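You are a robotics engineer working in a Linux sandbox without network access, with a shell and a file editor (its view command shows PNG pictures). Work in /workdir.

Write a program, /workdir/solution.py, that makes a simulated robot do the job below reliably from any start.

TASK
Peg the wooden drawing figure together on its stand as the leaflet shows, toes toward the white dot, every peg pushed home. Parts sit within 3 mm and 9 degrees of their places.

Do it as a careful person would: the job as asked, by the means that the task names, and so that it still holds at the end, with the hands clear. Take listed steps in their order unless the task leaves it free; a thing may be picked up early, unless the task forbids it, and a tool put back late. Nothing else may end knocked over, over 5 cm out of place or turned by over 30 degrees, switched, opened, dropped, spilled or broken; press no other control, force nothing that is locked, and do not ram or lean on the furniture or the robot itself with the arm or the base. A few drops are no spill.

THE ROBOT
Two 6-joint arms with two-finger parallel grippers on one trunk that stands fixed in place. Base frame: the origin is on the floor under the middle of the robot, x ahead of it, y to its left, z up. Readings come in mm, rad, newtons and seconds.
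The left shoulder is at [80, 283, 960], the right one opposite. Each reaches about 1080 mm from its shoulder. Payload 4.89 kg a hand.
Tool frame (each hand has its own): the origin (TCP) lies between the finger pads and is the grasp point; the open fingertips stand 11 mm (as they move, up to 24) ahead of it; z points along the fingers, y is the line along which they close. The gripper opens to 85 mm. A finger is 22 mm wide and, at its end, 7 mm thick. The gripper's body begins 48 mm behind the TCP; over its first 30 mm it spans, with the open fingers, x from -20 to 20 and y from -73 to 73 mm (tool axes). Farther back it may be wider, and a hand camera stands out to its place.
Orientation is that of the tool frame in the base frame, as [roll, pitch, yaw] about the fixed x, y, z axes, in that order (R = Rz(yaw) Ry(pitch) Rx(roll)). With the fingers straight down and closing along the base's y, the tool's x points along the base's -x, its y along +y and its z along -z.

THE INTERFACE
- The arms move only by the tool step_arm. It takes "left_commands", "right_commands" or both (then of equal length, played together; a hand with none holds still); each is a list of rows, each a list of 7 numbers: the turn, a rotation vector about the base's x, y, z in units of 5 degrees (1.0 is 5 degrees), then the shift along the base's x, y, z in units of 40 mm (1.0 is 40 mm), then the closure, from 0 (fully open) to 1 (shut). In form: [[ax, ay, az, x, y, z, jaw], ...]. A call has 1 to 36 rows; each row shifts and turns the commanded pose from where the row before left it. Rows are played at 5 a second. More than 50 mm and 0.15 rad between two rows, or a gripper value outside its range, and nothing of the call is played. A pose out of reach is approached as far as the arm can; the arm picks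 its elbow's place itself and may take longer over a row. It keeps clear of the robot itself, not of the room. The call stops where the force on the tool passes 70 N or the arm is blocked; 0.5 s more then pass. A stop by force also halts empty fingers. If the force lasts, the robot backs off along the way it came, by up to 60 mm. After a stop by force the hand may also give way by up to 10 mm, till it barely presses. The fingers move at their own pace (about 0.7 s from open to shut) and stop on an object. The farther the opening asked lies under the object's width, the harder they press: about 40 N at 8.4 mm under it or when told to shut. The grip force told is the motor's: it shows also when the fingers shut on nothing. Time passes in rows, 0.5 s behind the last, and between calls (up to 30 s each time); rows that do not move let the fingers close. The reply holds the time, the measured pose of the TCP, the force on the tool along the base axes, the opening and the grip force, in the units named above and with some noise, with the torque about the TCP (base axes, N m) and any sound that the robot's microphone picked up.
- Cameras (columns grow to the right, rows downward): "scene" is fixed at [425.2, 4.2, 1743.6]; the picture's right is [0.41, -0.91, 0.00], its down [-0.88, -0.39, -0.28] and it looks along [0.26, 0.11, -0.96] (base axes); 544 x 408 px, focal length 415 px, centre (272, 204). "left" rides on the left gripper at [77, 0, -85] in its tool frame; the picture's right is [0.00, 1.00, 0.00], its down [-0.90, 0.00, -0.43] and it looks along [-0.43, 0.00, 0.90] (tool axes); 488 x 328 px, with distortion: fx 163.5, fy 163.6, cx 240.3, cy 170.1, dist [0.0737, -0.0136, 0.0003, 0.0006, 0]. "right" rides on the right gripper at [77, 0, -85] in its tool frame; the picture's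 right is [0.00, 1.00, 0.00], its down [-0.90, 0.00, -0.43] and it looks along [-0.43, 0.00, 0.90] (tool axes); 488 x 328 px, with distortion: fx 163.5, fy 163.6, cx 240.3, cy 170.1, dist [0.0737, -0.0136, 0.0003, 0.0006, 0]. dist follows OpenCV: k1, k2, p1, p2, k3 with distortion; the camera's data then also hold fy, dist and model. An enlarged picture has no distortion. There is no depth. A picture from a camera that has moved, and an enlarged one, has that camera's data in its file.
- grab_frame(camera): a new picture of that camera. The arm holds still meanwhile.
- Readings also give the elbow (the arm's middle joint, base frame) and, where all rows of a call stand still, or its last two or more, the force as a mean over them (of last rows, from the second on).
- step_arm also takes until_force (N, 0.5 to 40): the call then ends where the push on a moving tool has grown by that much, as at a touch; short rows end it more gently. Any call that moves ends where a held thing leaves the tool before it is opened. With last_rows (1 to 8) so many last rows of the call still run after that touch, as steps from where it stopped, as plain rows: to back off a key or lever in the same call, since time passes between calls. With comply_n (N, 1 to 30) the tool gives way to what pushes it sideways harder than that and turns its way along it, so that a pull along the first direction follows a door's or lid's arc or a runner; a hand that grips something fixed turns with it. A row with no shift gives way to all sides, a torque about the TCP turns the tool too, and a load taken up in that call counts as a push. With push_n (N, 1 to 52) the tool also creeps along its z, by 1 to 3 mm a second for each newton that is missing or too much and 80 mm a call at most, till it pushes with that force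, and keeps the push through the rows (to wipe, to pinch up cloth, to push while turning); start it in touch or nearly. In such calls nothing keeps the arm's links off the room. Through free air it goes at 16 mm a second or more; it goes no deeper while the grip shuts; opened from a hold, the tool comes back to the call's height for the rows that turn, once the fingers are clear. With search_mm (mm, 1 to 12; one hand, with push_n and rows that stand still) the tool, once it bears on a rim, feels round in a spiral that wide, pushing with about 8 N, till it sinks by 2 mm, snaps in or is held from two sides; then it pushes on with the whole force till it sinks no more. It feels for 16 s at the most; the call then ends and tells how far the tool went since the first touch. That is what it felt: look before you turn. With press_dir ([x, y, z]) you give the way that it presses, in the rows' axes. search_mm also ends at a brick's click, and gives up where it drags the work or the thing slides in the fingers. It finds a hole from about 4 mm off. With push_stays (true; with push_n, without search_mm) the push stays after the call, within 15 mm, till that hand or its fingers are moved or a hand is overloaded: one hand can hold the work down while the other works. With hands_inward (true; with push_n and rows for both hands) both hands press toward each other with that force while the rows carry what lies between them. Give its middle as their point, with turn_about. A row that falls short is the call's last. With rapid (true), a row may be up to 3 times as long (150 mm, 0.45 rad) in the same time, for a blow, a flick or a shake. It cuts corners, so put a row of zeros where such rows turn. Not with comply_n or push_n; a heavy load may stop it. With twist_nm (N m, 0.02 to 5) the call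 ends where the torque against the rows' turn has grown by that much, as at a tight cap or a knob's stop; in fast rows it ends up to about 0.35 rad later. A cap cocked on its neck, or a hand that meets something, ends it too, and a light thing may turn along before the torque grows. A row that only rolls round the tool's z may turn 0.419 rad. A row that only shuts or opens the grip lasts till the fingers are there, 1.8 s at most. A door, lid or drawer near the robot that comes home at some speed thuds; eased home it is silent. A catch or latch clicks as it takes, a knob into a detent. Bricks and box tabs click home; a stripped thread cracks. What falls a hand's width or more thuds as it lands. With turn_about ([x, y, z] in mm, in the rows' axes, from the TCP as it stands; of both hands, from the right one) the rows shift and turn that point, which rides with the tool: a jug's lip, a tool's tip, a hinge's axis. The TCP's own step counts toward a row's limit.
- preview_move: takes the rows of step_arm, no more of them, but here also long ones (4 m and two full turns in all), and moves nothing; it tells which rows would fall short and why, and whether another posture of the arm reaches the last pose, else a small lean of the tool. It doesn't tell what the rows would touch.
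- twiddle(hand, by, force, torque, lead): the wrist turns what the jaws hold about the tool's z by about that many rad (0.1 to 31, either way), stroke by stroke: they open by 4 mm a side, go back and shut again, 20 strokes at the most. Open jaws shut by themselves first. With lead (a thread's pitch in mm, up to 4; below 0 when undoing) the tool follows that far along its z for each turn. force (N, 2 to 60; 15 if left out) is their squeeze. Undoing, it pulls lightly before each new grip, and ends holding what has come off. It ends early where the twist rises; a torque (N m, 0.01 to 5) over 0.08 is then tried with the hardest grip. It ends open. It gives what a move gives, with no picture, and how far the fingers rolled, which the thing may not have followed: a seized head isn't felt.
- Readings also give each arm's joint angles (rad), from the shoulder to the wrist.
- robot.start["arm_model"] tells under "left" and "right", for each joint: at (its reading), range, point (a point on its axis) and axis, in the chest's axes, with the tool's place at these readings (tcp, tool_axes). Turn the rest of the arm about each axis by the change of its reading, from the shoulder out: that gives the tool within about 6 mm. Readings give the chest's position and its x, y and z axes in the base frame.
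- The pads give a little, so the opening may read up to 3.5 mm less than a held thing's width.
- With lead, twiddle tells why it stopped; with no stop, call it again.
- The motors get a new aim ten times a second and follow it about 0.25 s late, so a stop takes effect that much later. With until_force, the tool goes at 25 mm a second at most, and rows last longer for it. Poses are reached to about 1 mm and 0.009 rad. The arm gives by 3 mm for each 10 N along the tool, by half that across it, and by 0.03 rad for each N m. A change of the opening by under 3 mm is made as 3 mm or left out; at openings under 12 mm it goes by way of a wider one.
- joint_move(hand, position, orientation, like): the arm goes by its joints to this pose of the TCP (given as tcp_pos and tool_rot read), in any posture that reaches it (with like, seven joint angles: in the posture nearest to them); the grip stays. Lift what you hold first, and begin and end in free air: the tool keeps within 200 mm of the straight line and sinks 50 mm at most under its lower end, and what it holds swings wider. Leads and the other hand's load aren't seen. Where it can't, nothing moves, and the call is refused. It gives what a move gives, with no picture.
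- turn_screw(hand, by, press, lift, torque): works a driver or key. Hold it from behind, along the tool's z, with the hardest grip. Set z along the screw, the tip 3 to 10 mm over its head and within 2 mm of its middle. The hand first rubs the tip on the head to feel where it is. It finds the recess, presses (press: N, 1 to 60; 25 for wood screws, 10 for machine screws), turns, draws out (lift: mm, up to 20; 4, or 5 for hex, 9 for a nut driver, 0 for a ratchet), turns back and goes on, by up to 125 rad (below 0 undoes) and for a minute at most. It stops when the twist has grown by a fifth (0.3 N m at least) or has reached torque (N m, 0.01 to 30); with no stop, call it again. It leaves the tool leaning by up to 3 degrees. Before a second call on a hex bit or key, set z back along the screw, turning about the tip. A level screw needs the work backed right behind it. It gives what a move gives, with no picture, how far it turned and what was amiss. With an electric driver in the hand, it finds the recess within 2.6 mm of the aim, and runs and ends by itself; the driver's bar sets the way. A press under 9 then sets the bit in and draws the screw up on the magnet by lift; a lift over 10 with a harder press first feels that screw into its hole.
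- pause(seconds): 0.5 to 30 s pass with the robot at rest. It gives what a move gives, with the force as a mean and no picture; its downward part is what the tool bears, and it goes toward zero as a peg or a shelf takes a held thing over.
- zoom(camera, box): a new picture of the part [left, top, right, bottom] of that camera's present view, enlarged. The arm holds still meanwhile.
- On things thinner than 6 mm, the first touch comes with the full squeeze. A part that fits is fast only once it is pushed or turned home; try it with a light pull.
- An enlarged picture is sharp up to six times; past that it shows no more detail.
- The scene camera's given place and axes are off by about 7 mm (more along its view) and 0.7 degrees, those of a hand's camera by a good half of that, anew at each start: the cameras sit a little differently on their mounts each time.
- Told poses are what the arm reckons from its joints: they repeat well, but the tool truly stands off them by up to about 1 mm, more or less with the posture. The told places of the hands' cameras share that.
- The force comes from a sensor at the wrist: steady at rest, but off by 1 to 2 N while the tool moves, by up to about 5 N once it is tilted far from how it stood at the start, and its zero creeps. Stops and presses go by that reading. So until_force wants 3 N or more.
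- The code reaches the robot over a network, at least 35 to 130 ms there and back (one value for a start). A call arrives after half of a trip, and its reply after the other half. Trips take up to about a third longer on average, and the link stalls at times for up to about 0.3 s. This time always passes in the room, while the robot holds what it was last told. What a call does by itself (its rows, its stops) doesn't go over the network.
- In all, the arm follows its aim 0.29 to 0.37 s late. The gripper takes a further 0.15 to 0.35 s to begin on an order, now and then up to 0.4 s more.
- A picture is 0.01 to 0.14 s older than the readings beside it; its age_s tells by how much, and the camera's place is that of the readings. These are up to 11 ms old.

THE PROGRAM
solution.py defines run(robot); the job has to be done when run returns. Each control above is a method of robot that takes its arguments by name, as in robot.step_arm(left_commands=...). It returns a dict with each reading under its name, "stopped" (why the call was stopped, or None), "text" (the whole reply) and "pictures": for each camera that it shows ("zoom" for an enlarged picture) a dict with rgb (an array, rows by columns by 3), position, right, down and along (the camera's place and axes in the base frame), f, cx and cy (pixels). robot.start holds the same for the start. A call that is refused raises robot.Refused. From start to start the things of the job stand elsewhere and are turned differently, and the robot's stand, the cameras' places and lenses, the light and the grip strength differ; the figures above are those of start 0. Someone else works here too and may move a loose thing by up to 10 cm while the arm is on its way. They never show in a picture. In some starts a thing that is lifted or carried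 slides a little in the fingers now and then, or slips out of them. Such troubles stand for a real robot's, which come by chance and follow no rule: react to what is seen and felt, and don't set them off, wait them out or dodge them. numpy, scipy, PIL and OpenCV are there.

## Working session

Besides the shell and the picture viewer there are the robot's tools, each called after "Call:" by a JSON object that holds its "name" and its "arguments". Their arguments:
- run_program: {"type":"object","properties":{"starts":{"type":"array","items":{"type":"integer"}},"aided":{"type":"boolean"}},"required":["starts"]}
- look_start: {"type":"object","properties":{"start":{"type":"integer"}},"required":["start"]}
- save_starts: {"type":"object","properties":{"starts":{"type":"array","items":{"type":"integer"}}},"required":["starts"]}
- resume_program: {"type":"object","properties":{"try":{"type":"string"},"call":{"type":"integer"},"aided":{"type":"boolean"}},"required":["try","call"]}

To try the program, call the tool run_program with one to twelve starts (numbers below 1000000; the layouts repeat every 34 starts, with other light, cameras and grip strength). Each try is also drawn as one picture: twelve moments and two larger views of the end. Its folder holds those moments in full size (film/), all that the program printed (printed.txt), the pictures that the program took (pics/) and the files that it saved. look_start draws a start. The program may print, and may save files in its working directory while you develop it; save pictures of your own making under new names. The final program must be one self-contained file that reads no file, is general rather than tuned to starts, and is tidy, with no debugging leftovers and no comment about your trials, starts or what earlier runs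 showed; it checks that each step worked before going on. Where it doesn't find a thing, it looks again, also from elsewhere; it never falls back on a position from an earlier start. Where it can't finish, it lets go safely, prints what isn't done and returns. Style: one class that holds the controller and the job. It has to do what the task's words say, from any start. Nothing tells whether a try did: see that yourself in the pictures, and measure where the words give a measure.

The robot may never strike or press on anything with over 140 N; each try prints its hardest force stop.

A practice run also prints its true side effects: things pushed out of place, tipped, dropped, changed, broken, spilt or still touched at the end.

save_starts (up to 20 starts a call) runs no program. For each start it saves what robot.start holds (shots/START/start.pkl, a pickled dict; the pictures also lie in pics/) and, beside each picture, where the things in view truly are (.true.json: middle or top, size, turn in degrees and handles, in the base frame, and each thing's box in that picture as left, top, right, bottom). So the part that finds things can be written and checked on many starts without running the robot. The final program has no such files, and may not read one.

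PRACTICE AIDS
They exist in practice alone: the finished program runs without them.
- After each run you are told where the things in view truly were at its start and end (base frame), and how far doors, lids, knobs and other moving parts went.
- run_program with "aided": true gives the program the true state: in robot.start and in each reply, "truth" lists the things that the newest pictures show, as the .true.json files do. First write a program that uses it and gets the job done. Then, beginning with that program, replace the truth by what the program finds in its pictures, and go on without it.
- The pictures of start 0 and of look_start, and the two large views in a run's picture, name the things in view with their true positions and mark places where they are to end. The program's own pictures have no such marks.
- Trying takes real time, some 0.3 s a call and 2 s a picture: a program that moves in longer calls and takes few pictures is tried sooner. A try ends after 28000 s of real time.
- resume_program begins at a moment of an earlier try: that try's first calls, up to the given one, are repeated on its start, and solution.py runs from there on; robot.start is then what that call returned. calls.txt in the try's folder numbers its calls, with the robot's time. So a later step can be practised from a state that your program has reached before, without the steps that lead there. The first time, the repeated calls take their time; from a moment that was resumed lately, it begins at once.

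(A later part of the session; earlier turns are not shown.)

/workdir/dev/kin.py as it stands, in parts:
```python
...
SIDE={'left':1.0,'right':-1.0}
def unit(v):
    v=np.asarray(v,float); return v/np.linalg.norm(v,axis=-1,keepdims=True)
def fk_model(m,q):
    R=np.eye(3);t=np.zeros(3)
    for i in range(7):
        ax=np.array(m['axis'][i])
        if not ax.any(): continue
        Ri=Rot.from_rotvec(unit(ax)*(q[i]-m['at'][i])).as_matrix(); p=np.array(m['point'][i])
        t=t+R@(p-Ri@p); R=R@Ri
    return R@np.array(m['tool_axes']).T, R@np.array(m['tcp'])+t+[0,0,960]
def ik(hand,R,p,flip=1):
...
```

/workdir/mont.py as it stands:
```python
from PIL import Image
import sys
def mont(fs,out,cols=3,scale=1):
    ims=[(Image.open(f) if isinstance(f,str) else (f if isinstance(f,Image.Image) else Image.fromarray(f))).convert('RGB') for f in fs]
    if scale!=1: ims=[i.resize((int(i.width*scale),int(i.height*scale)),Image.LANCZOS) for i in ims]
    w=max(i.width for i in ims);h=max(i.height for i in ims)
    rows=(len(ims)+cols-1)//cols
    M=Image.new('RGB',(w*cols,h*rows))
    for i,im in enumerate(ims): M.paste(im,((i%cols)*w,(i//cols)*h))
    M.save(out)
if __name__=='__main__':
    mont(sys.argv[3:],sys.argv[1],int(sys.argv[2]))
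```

View /workdir/runs/004_start1/film.png

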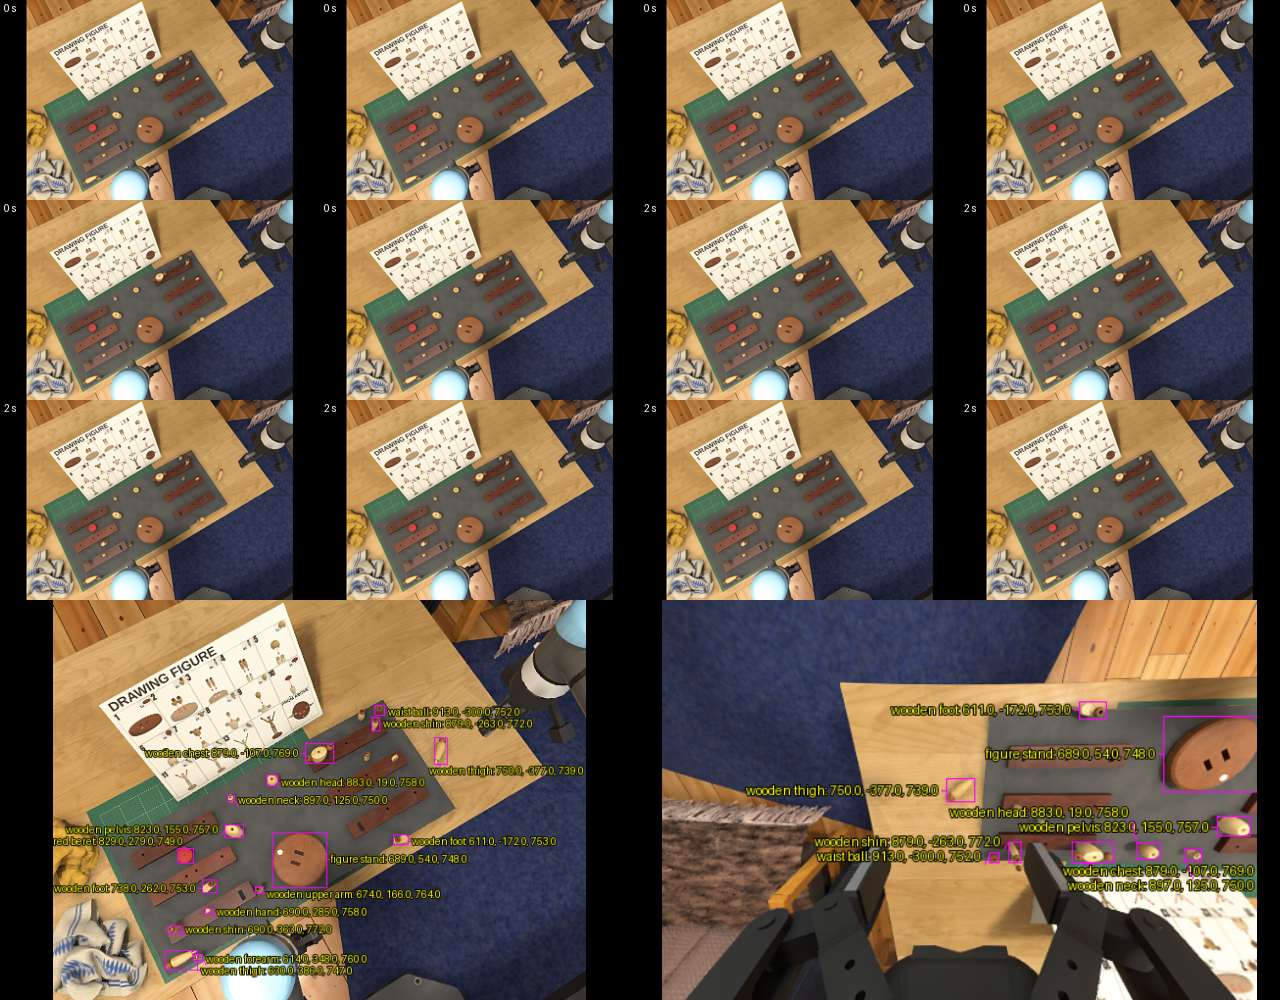

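```bash
cd /workdir; cat > dev/lib.py <<'EOF'
import numpy as np, pickle, time
from scipy.spatial.transform import Rotation as Rot
from kin import *
def rot(ax,deg): return Rot.from_rotvec(unit(ax)*np.radians(deg)).as_matrix()
DOWN=np.diag([-1.,1,-1])
def tool(az,tilt,roll=0):
    return rot([0,0,1],az)@rot([0,1,0],-tilt)@DOWN@rot([0,0,1],roll)
CAM=np.array([77,0,-85.])
class Bot:
    def __init__(s,robot):
        s.r=robot; s.st=dict(robot.start); s.model=robot.start.get('arm_model') or pickle.load(open('/workdir/shots/0/start.pkl','rb'))['arm_model']
        s.jaw={h:0. for h in SIDE}; s.shots=[]; s.cam=dict(robot.start.get('pictures',{})); s.t0=time.time()
    def pose(s,h): return Rot.from_euler('xyz',s.st[h+'_tool_rot']).as_matrix(),np.array(s.st[h+'_tcp_pos'])
    def take(s,r):
        s.st.update(r)
        for c,p in r.get('pictures',{}).items(): s.cam[c]=p
        if r.get('stopped'): print('STOP',r['stopped'])
        return r
    def path(s,h,poses,**kw):
        R,p=s.pose(h); rows=[]
        for R2,p2 in poses:
            rv=Rot.from_matrix(R2@R.T).as_rotvec(); d=p2-p
            n=int(max(np.linalg.norm(rv)/.14,np.linalg.norm(d)/45))+1
            rows+=[[*(np.degrees(rv)/5/n),*(d/40/n),s.jaw[h]]]*n
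            R,p=R2,p2
        for i in range(0,len(rows),36):
            r=s.take(s.r.step_arm(**{h+'_commands':[[float(a) for a in x] for x in rows[i:i+36]]},**kw))
            if r['stopped']: break
        return r
    def go(s,h,R,p,**kw): return s.path(h,[(R,np.array(p,float))],**kw)
    def goj(s,h,R,p):
        q0=np.array(s.st[h+'_joint angles']); q1,c=ik(h,R,np.array(p,float))
        if abs(c)>=1: print('unreachable',h,p); return None
        n=int(np.abs(q1-q0).max()/.1)+1
        return s.path(h,[fk_model(s.model[h],q0+(q1-q0)*(i+1)/n) for i in range(n-1)]+[(R,np.array(p,float))])
    def grip(s,h,jaw):
        s.jaw[h]=jaw
        return s.take(s.r.step_arm(**{h+'_commands':[[0,0,0,0,0,0,jaw]]}))
    def campose(s,h):
        R,p=s.pose(h)
        Rc=np.array([[0,1,0],[-.902,0,-.4316],[-.4316,0,.902]]).T
        return R@Rc,p+R@CAM
    def zoom(s,h,X,mag,tag=''):
        Rc,c=s.campose(h); v=Rc.T@(np.array(X)-c); x=v[:2]/v[2]; r2=x@x
        u=x*(1+.0737*r2-.0136*r2*r2)*163.5+[240.3,170.1]
        w=np.array([244,164])/mag; u=np.clip(u,w,[488,328]-w)
        r=s.r.zoom(camera=h,box=[float(a) for a in (*(u-w),*(u+w))])
        p=r['pictures']['zoom']; s.keep(p,h,tag,X); return p
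    def keep(s,p,h,tag,X=None):
        s.shots.append(dict(p,tag=tag,hand=h,X=X,st={k:v for k,v in s.st.items() if k not in('pictures','text','arm_model')}))
    def frame(s,h,tag=''):
        r=s.take(s.r.grab_frame(camera=h)); s.keep(r['pictures'][h],h,tag); return r
    def save(s): pickle.dump(s.shots,open('shots.pkl','wb')); print('real',time.time()-s.t0)
EOF
cat > solution.py <<'EOF'
import sys,os; sys.path.insert(0,'/workdir/dev')
from lib import *
def run(robot):
    print(os.getcwd())
    b=Bot(robot)
    t=time.time(); r=b.goj('right',tool(0,0),[560,-450,1100]); print(time.time()-t, r['text'], list(r['pictures']))
    t=time.time(); r=b.goj('left',tool(0,0),[650,54,950]); print(time.time()-t, r['text'], list(r['pictures']))
    t=time.time(); r=b.frame('left','top'); print(time.time()-t, r['text'])
    t=time.time(); b.zoom('left',[689,54,758],2,'stand'); print(time.time()-t)
    def side(h,X,az,tag,mag,dist=170,el=22):
        R=tool(az,45); d=np.array([np.cos(np.radians(az))*np.cos(np.radians(el)),np.sin(np.radians(az))*np.cos(np.radians(el)),-np.sin(np.radians(el))])
        p=np.array(X)-dist*d-R@CAM; p[2]=max(p[2],845)
        R0,p0=b.pose(h)
        if b.goj(h,R,p+[0,0,60]) is None: return
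        b.go(h,R,p); b.zoom(h,X,mag,tag); b.go(h,R,p+[0,0,60])
    for tag,X,azs,mag in [('foot',[738,262,753],[9,-36,-60],6),('shin',[690,363,772],[0],2.6),('thigh',[630,386,747],[20],2.6),('hand',[690,285,760],[0,-50],5),('forearm',[614,348,760],[-30],4),
        ('upper',[674,166,764],[-20],3.3),('pelvis',[823,155,757],[-46,20],4),('beret',[829,279,749],[-30],5),('neck',[897,125,750],[-40],6),('head',[883,19,758],[-10,-50],4.5),('stand',[689,54,748],[-40],2)]:
        for az in azs: side('left',X,az,tag,mag)
    b.goj('left',tool(0,0),[560,450,1100])
    for tag,X,azs,mag in [('chest',[879,-107,769],[0,45],3),('waist',[913,-300,752],[-30],6),('foot',[611,-172,753],[30,60],6),('thigh',[750,-377,739],[-30],2.6),('head',[883,19,758],[50],4.5)]:
        for az in azs: side('right',X,az,tag,mag)
    b.save()
EOF
```

```text
(no output)
```

Call:
{"name": "run_program", "arguments": {"starts": [1]}}

```text
start 1: the program ran to its end; ended at 128 s after 97 calls; force stops 0; side effects: none; picture: runs/005_start1/film.png
truly, at the start (base frame, mm): figure stand middle [689.0, 54.0, 748.0], turned 131.0 degrees; wooden foot middle [738.0, 262.0, 753.0], turned -171.0 degrees; wooden shin middle [690.0, 363.0, 772.0], turned -90.0 degrees; wooden thigh middle [630.0, 386.0, 747.0], turned 177.0 degrees; wooden foot middle [611.0, -172.0, 753.0], turned -17.0 degrees; wooden shin middle [879.0, -263.0, 772.0], turned -90.0 degrees; wooden thigh middle [750.0, -377.0, 739.0], turned 44.0 degrees; wooden pelvis middle [823.0, 155.0, 757.0], turned -136.0 degrees; waist ball middle [913.0, -300.0, 752.0], turned -115.0 degrees; wooden chest middle [879.0, -107.0, 769.0], turned -90.0 degrees; wooden neck middle [897.0, 125.0, 750.0], turned -40.0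 degrees; wooden head middle [883.0, 19.0, 758.0], turned 3.0 degrees; red beret middle [829.0, 279.0, 749.0], turned -165.0 degrees; wooden upper arm middle [674.0, 166.0, 764.0], turned 134.0 degrees; wooden forearm middle [614.0, 348.0, 760.0], turned -71.0 degrees; wooden hand middle [690.0, 285.0, 758.0], turned -90.0 degrees
truly, at the end (base frame, mm): figure stand middle [689.0, 54.0, 748.0], turned 131.0 degrees; wooden foot middle [738.0, 262.0, 753.0], turned -171.0 degrees; wooden shin middle [690.0, 363.0, 772.0], turned -90.0 degrees; wooden thigh middle [630.0, 386.0, 747.0], turned 177.0 degrees; wooden foot middle [611.0, -172.0, 753.0], turned -17.0 degrees; wooden shin middle [879.0, -263.0, 772.0], turned -90.0 degrees; wooden thigh middle [750.0, -377.0, 739.0], turned 44.0 degrees; wooden pelvis middle [823.0, 155.0, 757.0], turned -136.0 degrees; waist ball middle [913.0, -300.0, 752.0], turned -115.0 degrees; wooden chest middle [879.0, -107.0, 769.0], turned -90.0 degrees; wooden neck middle [897.0, 125.0, 750.0], turned -40.0 degrees; wooden head middle [883.0, 19.0, 758.0], turned 3.0 degrees; red beret middle [829.0, 279.0, 749.0], turned -165.0 degrees; wooden upper arm middle [674.0, 166.0, 764.0], turned 134.0 degrees; wooden forearm middle [614.0, 348.0, 760.0], turned -71.0 degrees; wooden hand middle [690.0, 285.0, 758.0], turned -90.0 degrees
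/workdir/runs/005_start1
1.258176565170288 time: 1.6
left_tcp_pos: [536.7, 161.8, 1009.8]
left_tool_rot: [-3.142, 0.0, -3.141]
left_force: [-0.3, -0.1, -0.2]
left_wrist_torque: [0.01, -0.03, 0.01]
left_finger_gap: 85.3
left_finger_force: 0.0
left_joint angles: [0.246, 0.131, 0.0, 1.777, 1.906, 1.571, 0.246]
left_elbow: [112.1, 399.9, 1381.1]
right_tcp_pos: [560.1, -449.7, 1099.9]
right_tool_rot: [3.142, 0.004, 3.14]
right_force: [-0.3, -0.3, -0.2]
right_wrist_torque: [0.04, -0.03, -0.02]
right_finger_gap: 85.3
right_finger_force: 0.1
right_joint angles: [-0.33, -0.017, 0.0, 1.7, 1.686, 1.571, -0.33]
right_elbow: [55.0, -411.0, 1385.0]
right joints allow a turn about the tool's z of: [3.316, -2.618]
chest position: [0.1, 0.1, 959.9]
chest axes: [[1.0, -0.0001, 0.0001], [0.0001, 1.0, 0.0], [-0.0001, 0.0, 1.0]] []
1.2619497776031494 time: 3.1
left_tcp_pos: [650.3, 54.5, 950.6]
left_tool_rot: [3.14, -0.003, -3.141]
left_force: [0.2, 0.3, 0.1]
left_wrist_torque: [-0.05, 0.03, 0.01]
left_finger_gap: 85.3
left_finger_force: 0.0
left_joint angles: [0.361, 0.527, 0.0, 1.393, 1.916, 1.573, 0.36]
left_elbow: [257.9, 338.1, 1327.0]
right_tcp_pos: [560.4, -449.7, 1099.8]
right_tool_rot: [-3.14, 0.002, 3.14]
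right_force: [-0.4, 0.0, -0.6]
right_wrist_torque: [-0.01, -0.07, 0.0]
right_finger_gap: 85.3
right_finger_force: 0.1
right_joint angles: [-0.328, -0.016, 0.0, 1.696, 1.682, 1.573, -0.328]
right_elbow: [56.0, -411.0, 1385.1]
left joints allow a turn about the tool's z of: [3.316, -2.618]
chest position: [0.3, -0.0, 959.9]
chest axes: [[1.0, -0.0001, -0.0001], [0.0001, 1.0, 0.0001], [0.0001, -0.0001, 1.0]] []
0.4996805191040039 taken
0.36968994140625
real 112.47793006896973
```

```bash
cd /workdir; python3 -c "
import pickle
from mont import mont
S=pickle.load(open('runs/005_start1/shots.pkl','rb'))
print([(i,s['tag'],round(s['f'])) for i,s in enumerate(S)]); print(S[1].keys(), S[0].keys())
mont([s['rgb'] for s in S[:12]],'pics/m1.png',3);mont([s['rgb'] for s in S[12:]],'pics/m2.png',3)
"; head -20 runs/005_start1/calls.txt | cut -c1-150
```

```text
[(0, 'top', 164), (1, 'stand', 332), (2, 'foot', 984), (3, 'foot', 986), (4, 'foot', 985), (5, 'shin', 430), (6, 'thigh', 434), (7, 'hand', 822), (8, 'hand', 823), (9, 'forearm', 661), (10, 'upper', 545), (11, 'pelvis', 660), (12, 'pelvis', 660), (13, 'beret', 822), (14, 'neck', 986), (15, 'head', 741), (16, 'head', 741), (17, 'stand', 335), (18, 'chest', 495), (19, 'chest', 496), (20, 'waist', 986), (21, 'foot', 985), (22, 'foot', 986), (23, 'thigh', 434), (24, 'head', 741)]
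dict_keys(['position', 'right', 'down', 'along', 'f', 'cx', 'cy', 'age_s', 'rgb', 'tag', 'hand', 'X', 'st']) dict_keys(['position', 'right', 'down', 'along', 'f', 'cx', 'cy', 'fy', 'dist', 'model', 'age_s', 'rgb', 'tag', 'hand', 'X', 'st'])
1 1.6 s step_arm
2 3.1 s step_arm
3 3.3 s grab_frame
4 3.4 s zoom
5 7.2 s step_arm
6 8.4 s step_arm
7 8.5 s zoom
8 9.7 s step_arm
9 12.3 s step_arm
10 13.6 s step_arm
11 13.7 s zoom
12 15.0 s step_arm
13 17.1 s step_arm
14 18.3 s step_arm
15 18.5 s zoom
16 19.7 s step_arm
17 22.9 s step_arm
18 24.1 s step_arm
19 24.2 s zoom
20 25.4 s step_arm
```

View /workdir/pics/m1.png

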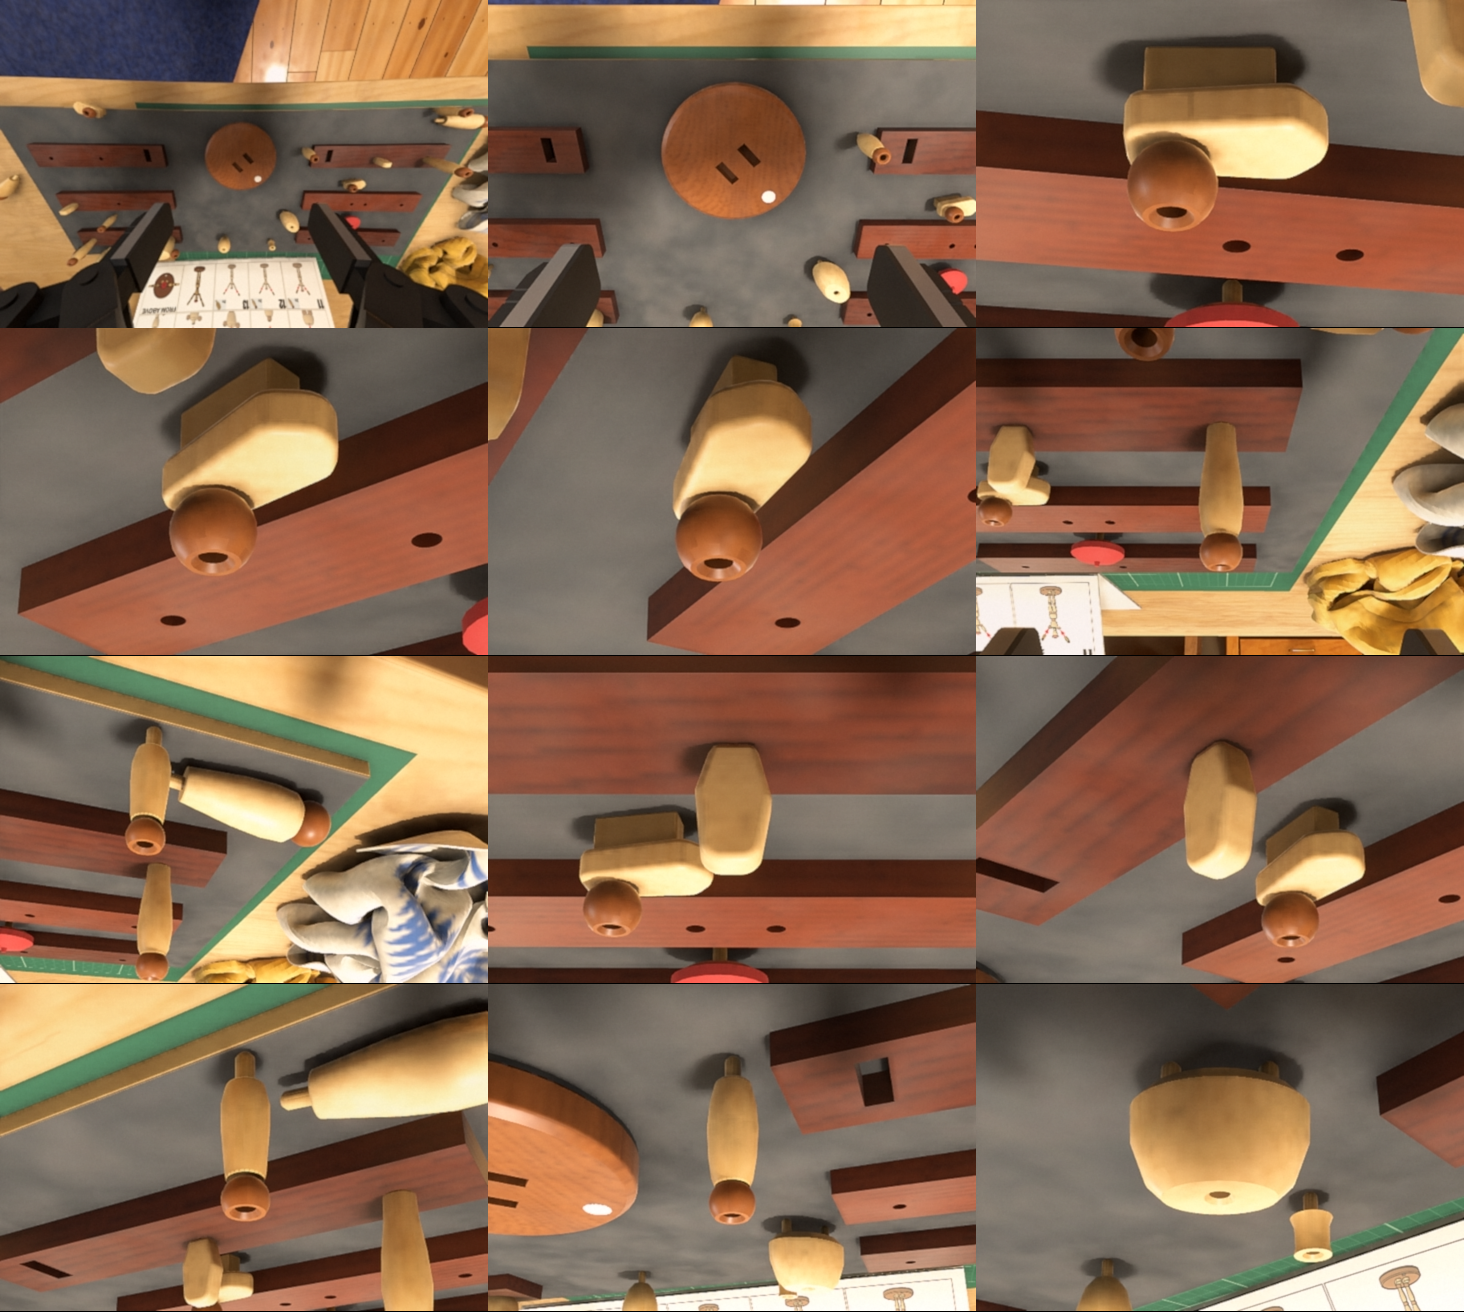

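View /workdir/pics/m2.png

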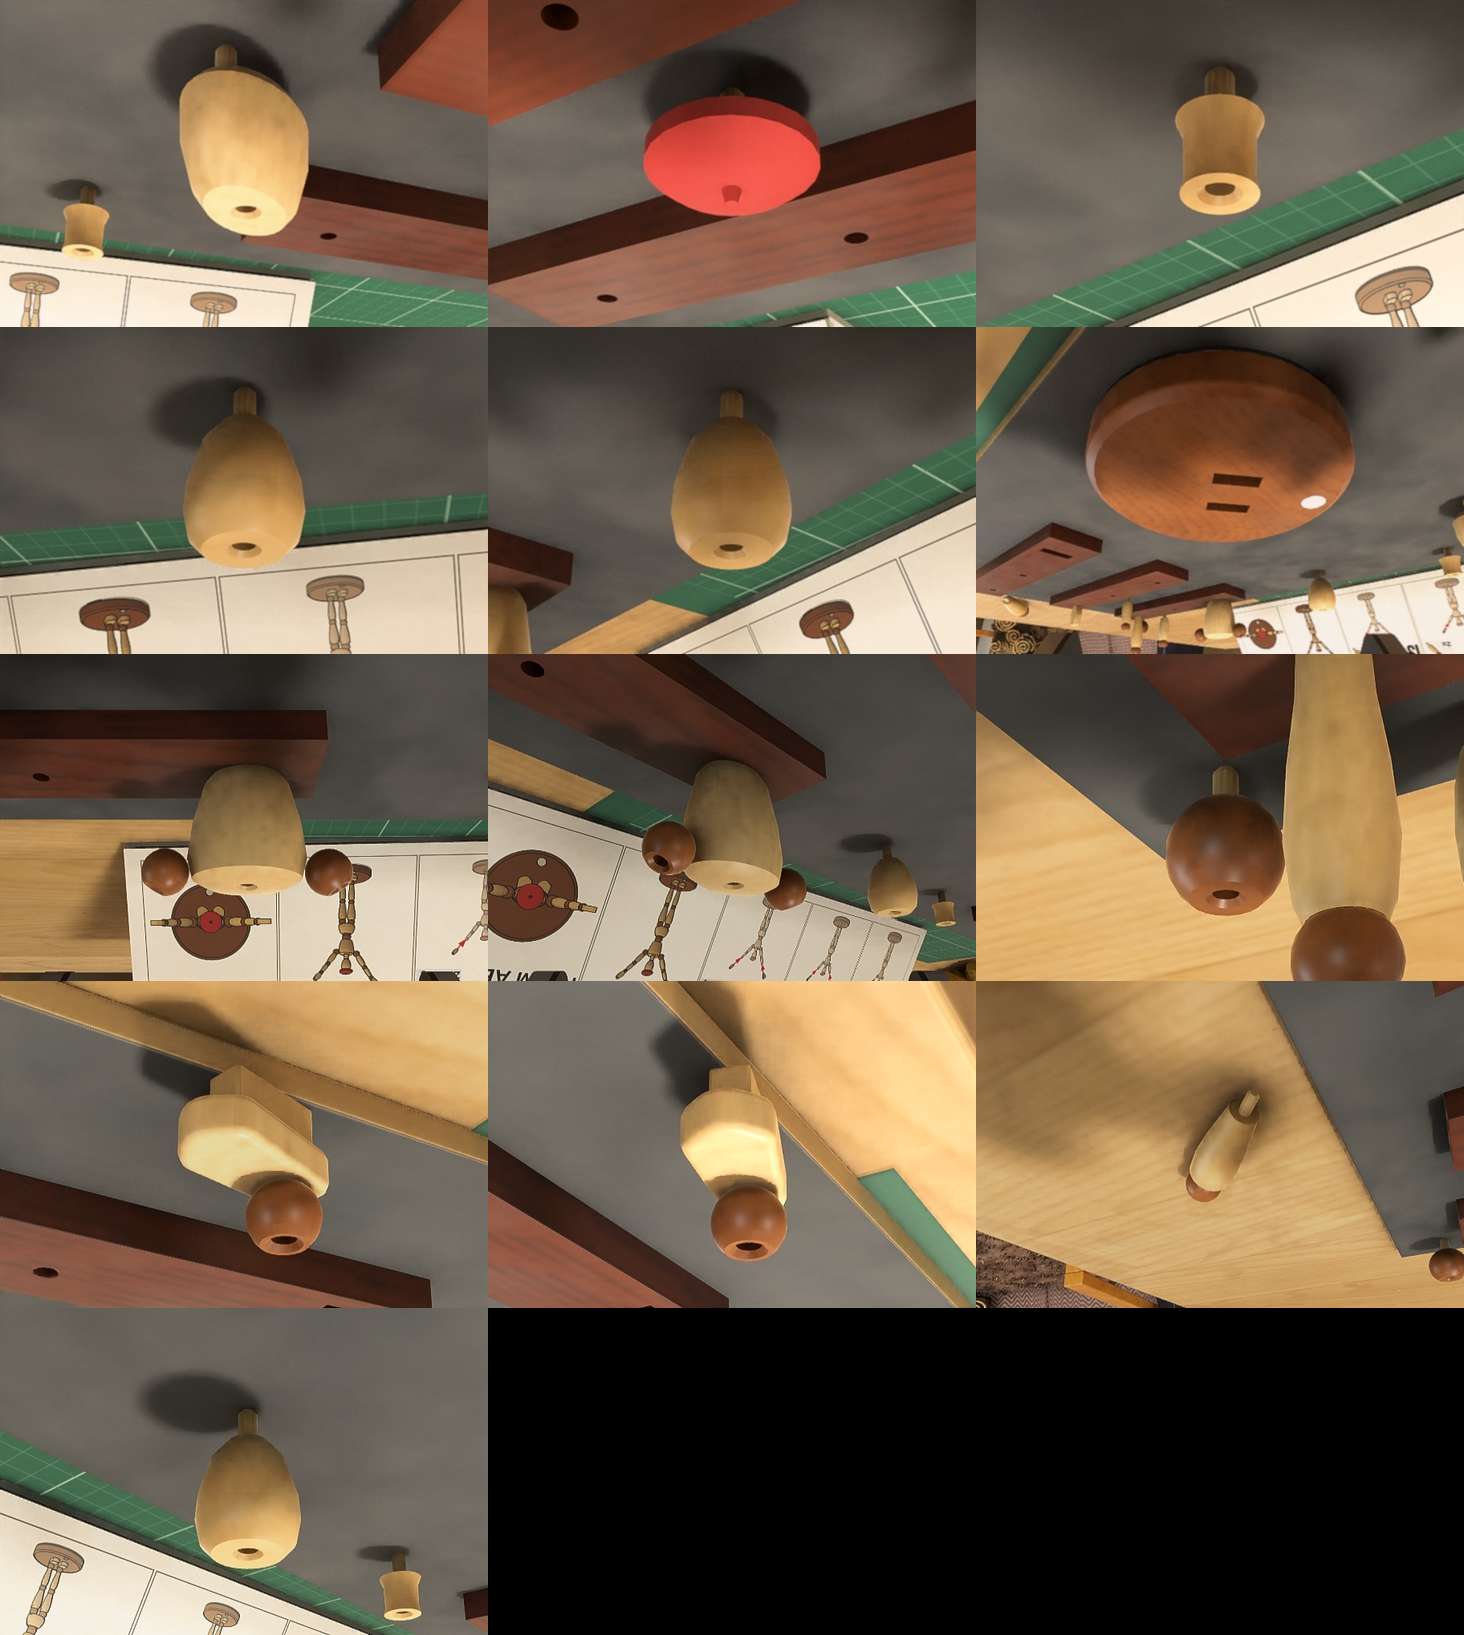

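```bash
cd /workdir
cat > solution.py <<'EOF'
import sys,os; sys.path.insert(0,'/workdir/dev')
from lib import *
def run(robot):
    b=Bot(robot)
    def view(h,X,az,tilt,roll,dist,tag,mag,off=20,up=0,zmin=850):
        R=tool(az,tilt,roll); d=R@np.array([-np.sin(np.radians(off)),0,np.cos(np.radians(off))])
        p=np.array(X)-dist*d-R@CAM; p[2]=max(p[2],zmin)
        q,c=ik(h,R,p)
        if abs(c)>.97 or abs(q[6])>3.0 or q[5]<.25 or q[5]>2.9: print('skip',h,tag,az,tilt,roll,c,q); return
        if up: b.goj(h,R,p+[0,0,up])
        b.goj(h,R,p); b.take(robot.pause(seconds=.5)); b.zoom(h,X,mag,tag)
        if up: b.go(h,R,p+[0,0,up])
    S=[689,54,755]
    b.goj('right',tool(0,0),[560,-450,1100])
    for h,s in (('left',1),('right',-1)):
        for az,tilt,roll,dist in [(0,0,0,230),(0,0,90,230),(0,0,-90,230),(0,0,-140*s,230),(0,30,0,230),(-60*s,30,0,250),(30*s,30,0,250),(0,40,-140*s,260),(0,0,0,380),(-45*s,45,-90*s,260)]:
            view(h,S,az,tilt,roll,dist,'cal',dist/80)
        if h=='left':
            for tag,X,mag in [('foot',[738,262,753],6),('hand',[690,285,760],6),('pelvis',[823,155,757],5),('beret',[829,279,749],6),('upper',[674,166,770],5),('forearm',[614,348,770],6),('shin',[690,363,790],6),('thigh',[630,386,747],3.3),('head',[883,19,765],6),('neck',[897,125,755],6)]:
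                view(h,X,0,15 if X[0]>850 else 0,0,170,tag,mag,off=0)
            view(h,[738,262,753],-80,45,0,150,'foot',6,up=50)
            view(h,[690,285,760],-85,45,0,150,'hand',5,up=50)
            view(h,[690,363,790],-40,45,0,150,'shin',2.4,up=50)
            view(h,[897,125,750],0,45,0,150,'neck',6,up=50)
            view(h,[829,279,749],10,45,0,190,'beret',6,up=50)
            view(h,[823,155,757],-100,45,0,170,'pelvis',4,up=50)
            b.goj(h,tool(0,0),[700,200,1000]); b.goj(h,tool(0,0),[560,450,1100])
    h='right'
    view(h,[879,-107,780],0,15,0,170,'chest',3,off=0)
    view(h,[879,-107,780],80,45,0,170,'chest',3,up=50)
    view(h,[879,-107,780],20,45,0,150,'chest',2.6,up=50)
    view(h,[913,-300,752],0,15,0,170,'waist',6,off=0)
    view(h,[913,-300,752],30,45,0,170,'waist',6,up=50)
    view(h,[611,-172,753],0,0,0,160,'foot',6,off=0)
    view(h,[750,-377,739],0,0,0,170,'thigh',3,off=0)
    b.goj(h,tool(0,0),[700,-200,1000])
    b.goj(h,tool(0,60),[800,50,930]); 
    b.keep(robot.zoom(camera=h,box=[0,0,488,328])['pictures']['zoom'],h,'leaf')
    b.zoom(h,[1010,-10,790],3,'leaf')
    # gripper from the other hand
    b.goj(h,tool(0,0),[600,-300,1000])
    b.goj('left',tool(0,0,90),[680,170,980]); 
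    b.goj(h,tool(75,70),[630,-60,1080])
    for roll in (90,0):
        b.goj('left',tool(0,0,roll),[680,170,980])
        for jaw in (0,.35,.65,.82,1):
            if roll==0 and jaw not in (0,.82): continue
            b.grip('left',jaw); b.take(robot.pause(seconds=.5)); print(jaw,b.st['left_finger_gap'])
            b.zoom(h,[680,170,1010],3,'grip')
            if jaw in (0,.82):
                b.zoom(h,[680,170,1100],1.3,'gripwide'); b.frame('left','own')
    b.keep(robot.zoom(camera='scene',box=[0,100,400,400])['pictures']['zoom'],'scene','arms')
    b.save()
EOF
```

```text
(no output)
```

Call:
{"name": "run_program", "arguments": {"starts": [1]}}

```text
start 1: the program ran to its end; ended at 284 s after 187 calls; force stops 0; side effects: none; picture: runs/006_start1/film.png
truly, at the start (base frame, mm): figure stand middle [689.0, 54.0, 748.0], turned 131.0 degrees; wooden foot middle [738.0, 262.0, 753.0], turned -171.0 degrees; wooden shin middle [690.0, 363.0, 772.0], turned -90.0 degrees; wooden thigh middle [630.0, 386.0, 747.0], turned 177.0 degrees; wooden foot middle [611.0, -172.0, 753.0], turned -17.0 degrees; wooden shin middle [879.0, -263.0, 772.0], turned -90.0 degrees; wooden thigh middle [750.0, -377.0, 739.0], turned 44.0 degrees; wooden pelvis middle [823.0, 155.0, 757.0], turned -136.0 degrees; waist ball middle [913.0, -300.0, 752.0], turned -115.0 degrees; wooden chest middle [879.0, -107.0, 769.0], turned -90.0 degrees; wooden neck middle [897.0, 125.0, 750.0], turned -40.0 degrees; wooden head middle [883.0, 19.0, 758.0], turned 3.0 degrees; red beret middle [829.0, 279.0, 749.0], turned -165.0 degrees; wooden upper arm middle [674.0, 166.0, 764.0], turned 134.0 degrees; wooden forearm middle [614.0, 348.0, 760.0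], turned -71.0 degrees; wooden hand middle [690.0, 285.0, 758.0], turned -90.0 degrees
truly, at the end (base frame, mm): figure stand middle [689.0, 54.0, 748.0], turned 131.0 degrees; wooden foot middle [738.0, 262.0, 753.0], turned -171.0 degrees; wooden shin middle [690.0, 363.0, 772.0], turned -90.0 degrees; wooden thigh middle [630.0, 386.0, 747.0], turned 177.0 degrees; wooden foot middle [611.0, -172.0, 753.0], turned -17.0 degrees; wooden shin middle [879.0, -263.0, 772.0], turned -90.0 degrees; wooden thigh middle [750.0, -377.0, 739.0], turned 44.0 degrees; wooden pelvis middle [823.0, 155.0, 757.0], turned -136.0 degrees; waist ball middle [913.0, -300.0, 752.0], turned -115.0 degrees; wooden chest middle [879.0, -107.0, 769.0], turned -90.0 degrees; wooden neck middle [897.0, 125.0, 750.0], turned -40.0 degrees; wooden head middle [883.0, 19.0, 758.0], turned 3.0 degrees; red beret middle [829.0, 279.0, 749.0], turned -165.0 degrees; wooden upper arm middle [674.0, 166.0, 764.0], turned 134.0 degrees; wooden forearm middle [614.0, 348.0, 760.0], turned -71.0 degrees; wooden hand middle [690.0, 285.0, 758.0], turned -90.0 degrees
skip right cal 0 40 140 -0.2028725730428075 [0.68472998 0.62845321 0.         1.77508694 2.97988588 1.98946004
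 3.00240998]
0 85.3
0.35 55.2
0.65 30.4
0.82 15.3
1 0.0
0 84.8
0.82 15.5
real 198.3729476928711
```

```bash
cd /workdir; python3 -c "
import pickle
from mont import mont
S=pickle.load(open('runs/006_start1/shots.pkl','rb'))
print([(i,s['tag']) for i,s in enumerate(S)])
k=[i for i,s in enumerate(S) if s['tag']=='leaf'][0]
mont([s['rgb'] for s in S[k:]],'pics/m1.png',4,.9);mont([s['rgb'] for s in S[:k] if s['tag']!='cal'],'pics/m2.png',5,.7)
"
```

```text
[(0, 'cal'), (1, 'cal'), (2, 'cal'), (3, 'cal'), (4, 'cal'), (5, 'cal'), (6, 'cal'), (7, 'cal'), (8, 'cal'), (9, 'cal'), (10, 'foot'), (11, 'hand'), (12, 'pelvis'), (13, 'beret'), (14, 'upper'), (15, 'forearm'), (16, 'shin'), (17, 'thigh'), (18, 'head'), (19, 'neck'), (20, 'foot'), (21, 'hand'), (22, 'shin'), (23, 'neck'), (24, 'beret'), (25, 'pelvis'), (26, 'cal'), (27, 'cal'), (28, 'cal'), (29, 'cal'), (30, 'cal'), (31, 'cal'), (32, 'cal'), (33, 'cal'), (34, 'cal'), (35, 'chest'), (36, 'chest'), (37, 'chest'), (38, 'waist'), (39, 'waist'), (40, 'foot'), (41, 'thigh'), (42, 'leaf'), (43, 'leaf'), (44, 'grip'), (45, 'gripwide'), (46, 'own'), (47, 'grip'), (48, 'grip'), (49, 'grip'), (50, 'gripwide'), (51, 'own'), (52, 'grip'), (53, 'grip'), (54, 'gripwide'), (55, 'own'), (56, 'grip'), (57, 'gripwide'), (58, 'own'), (59, 'arms')]
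```

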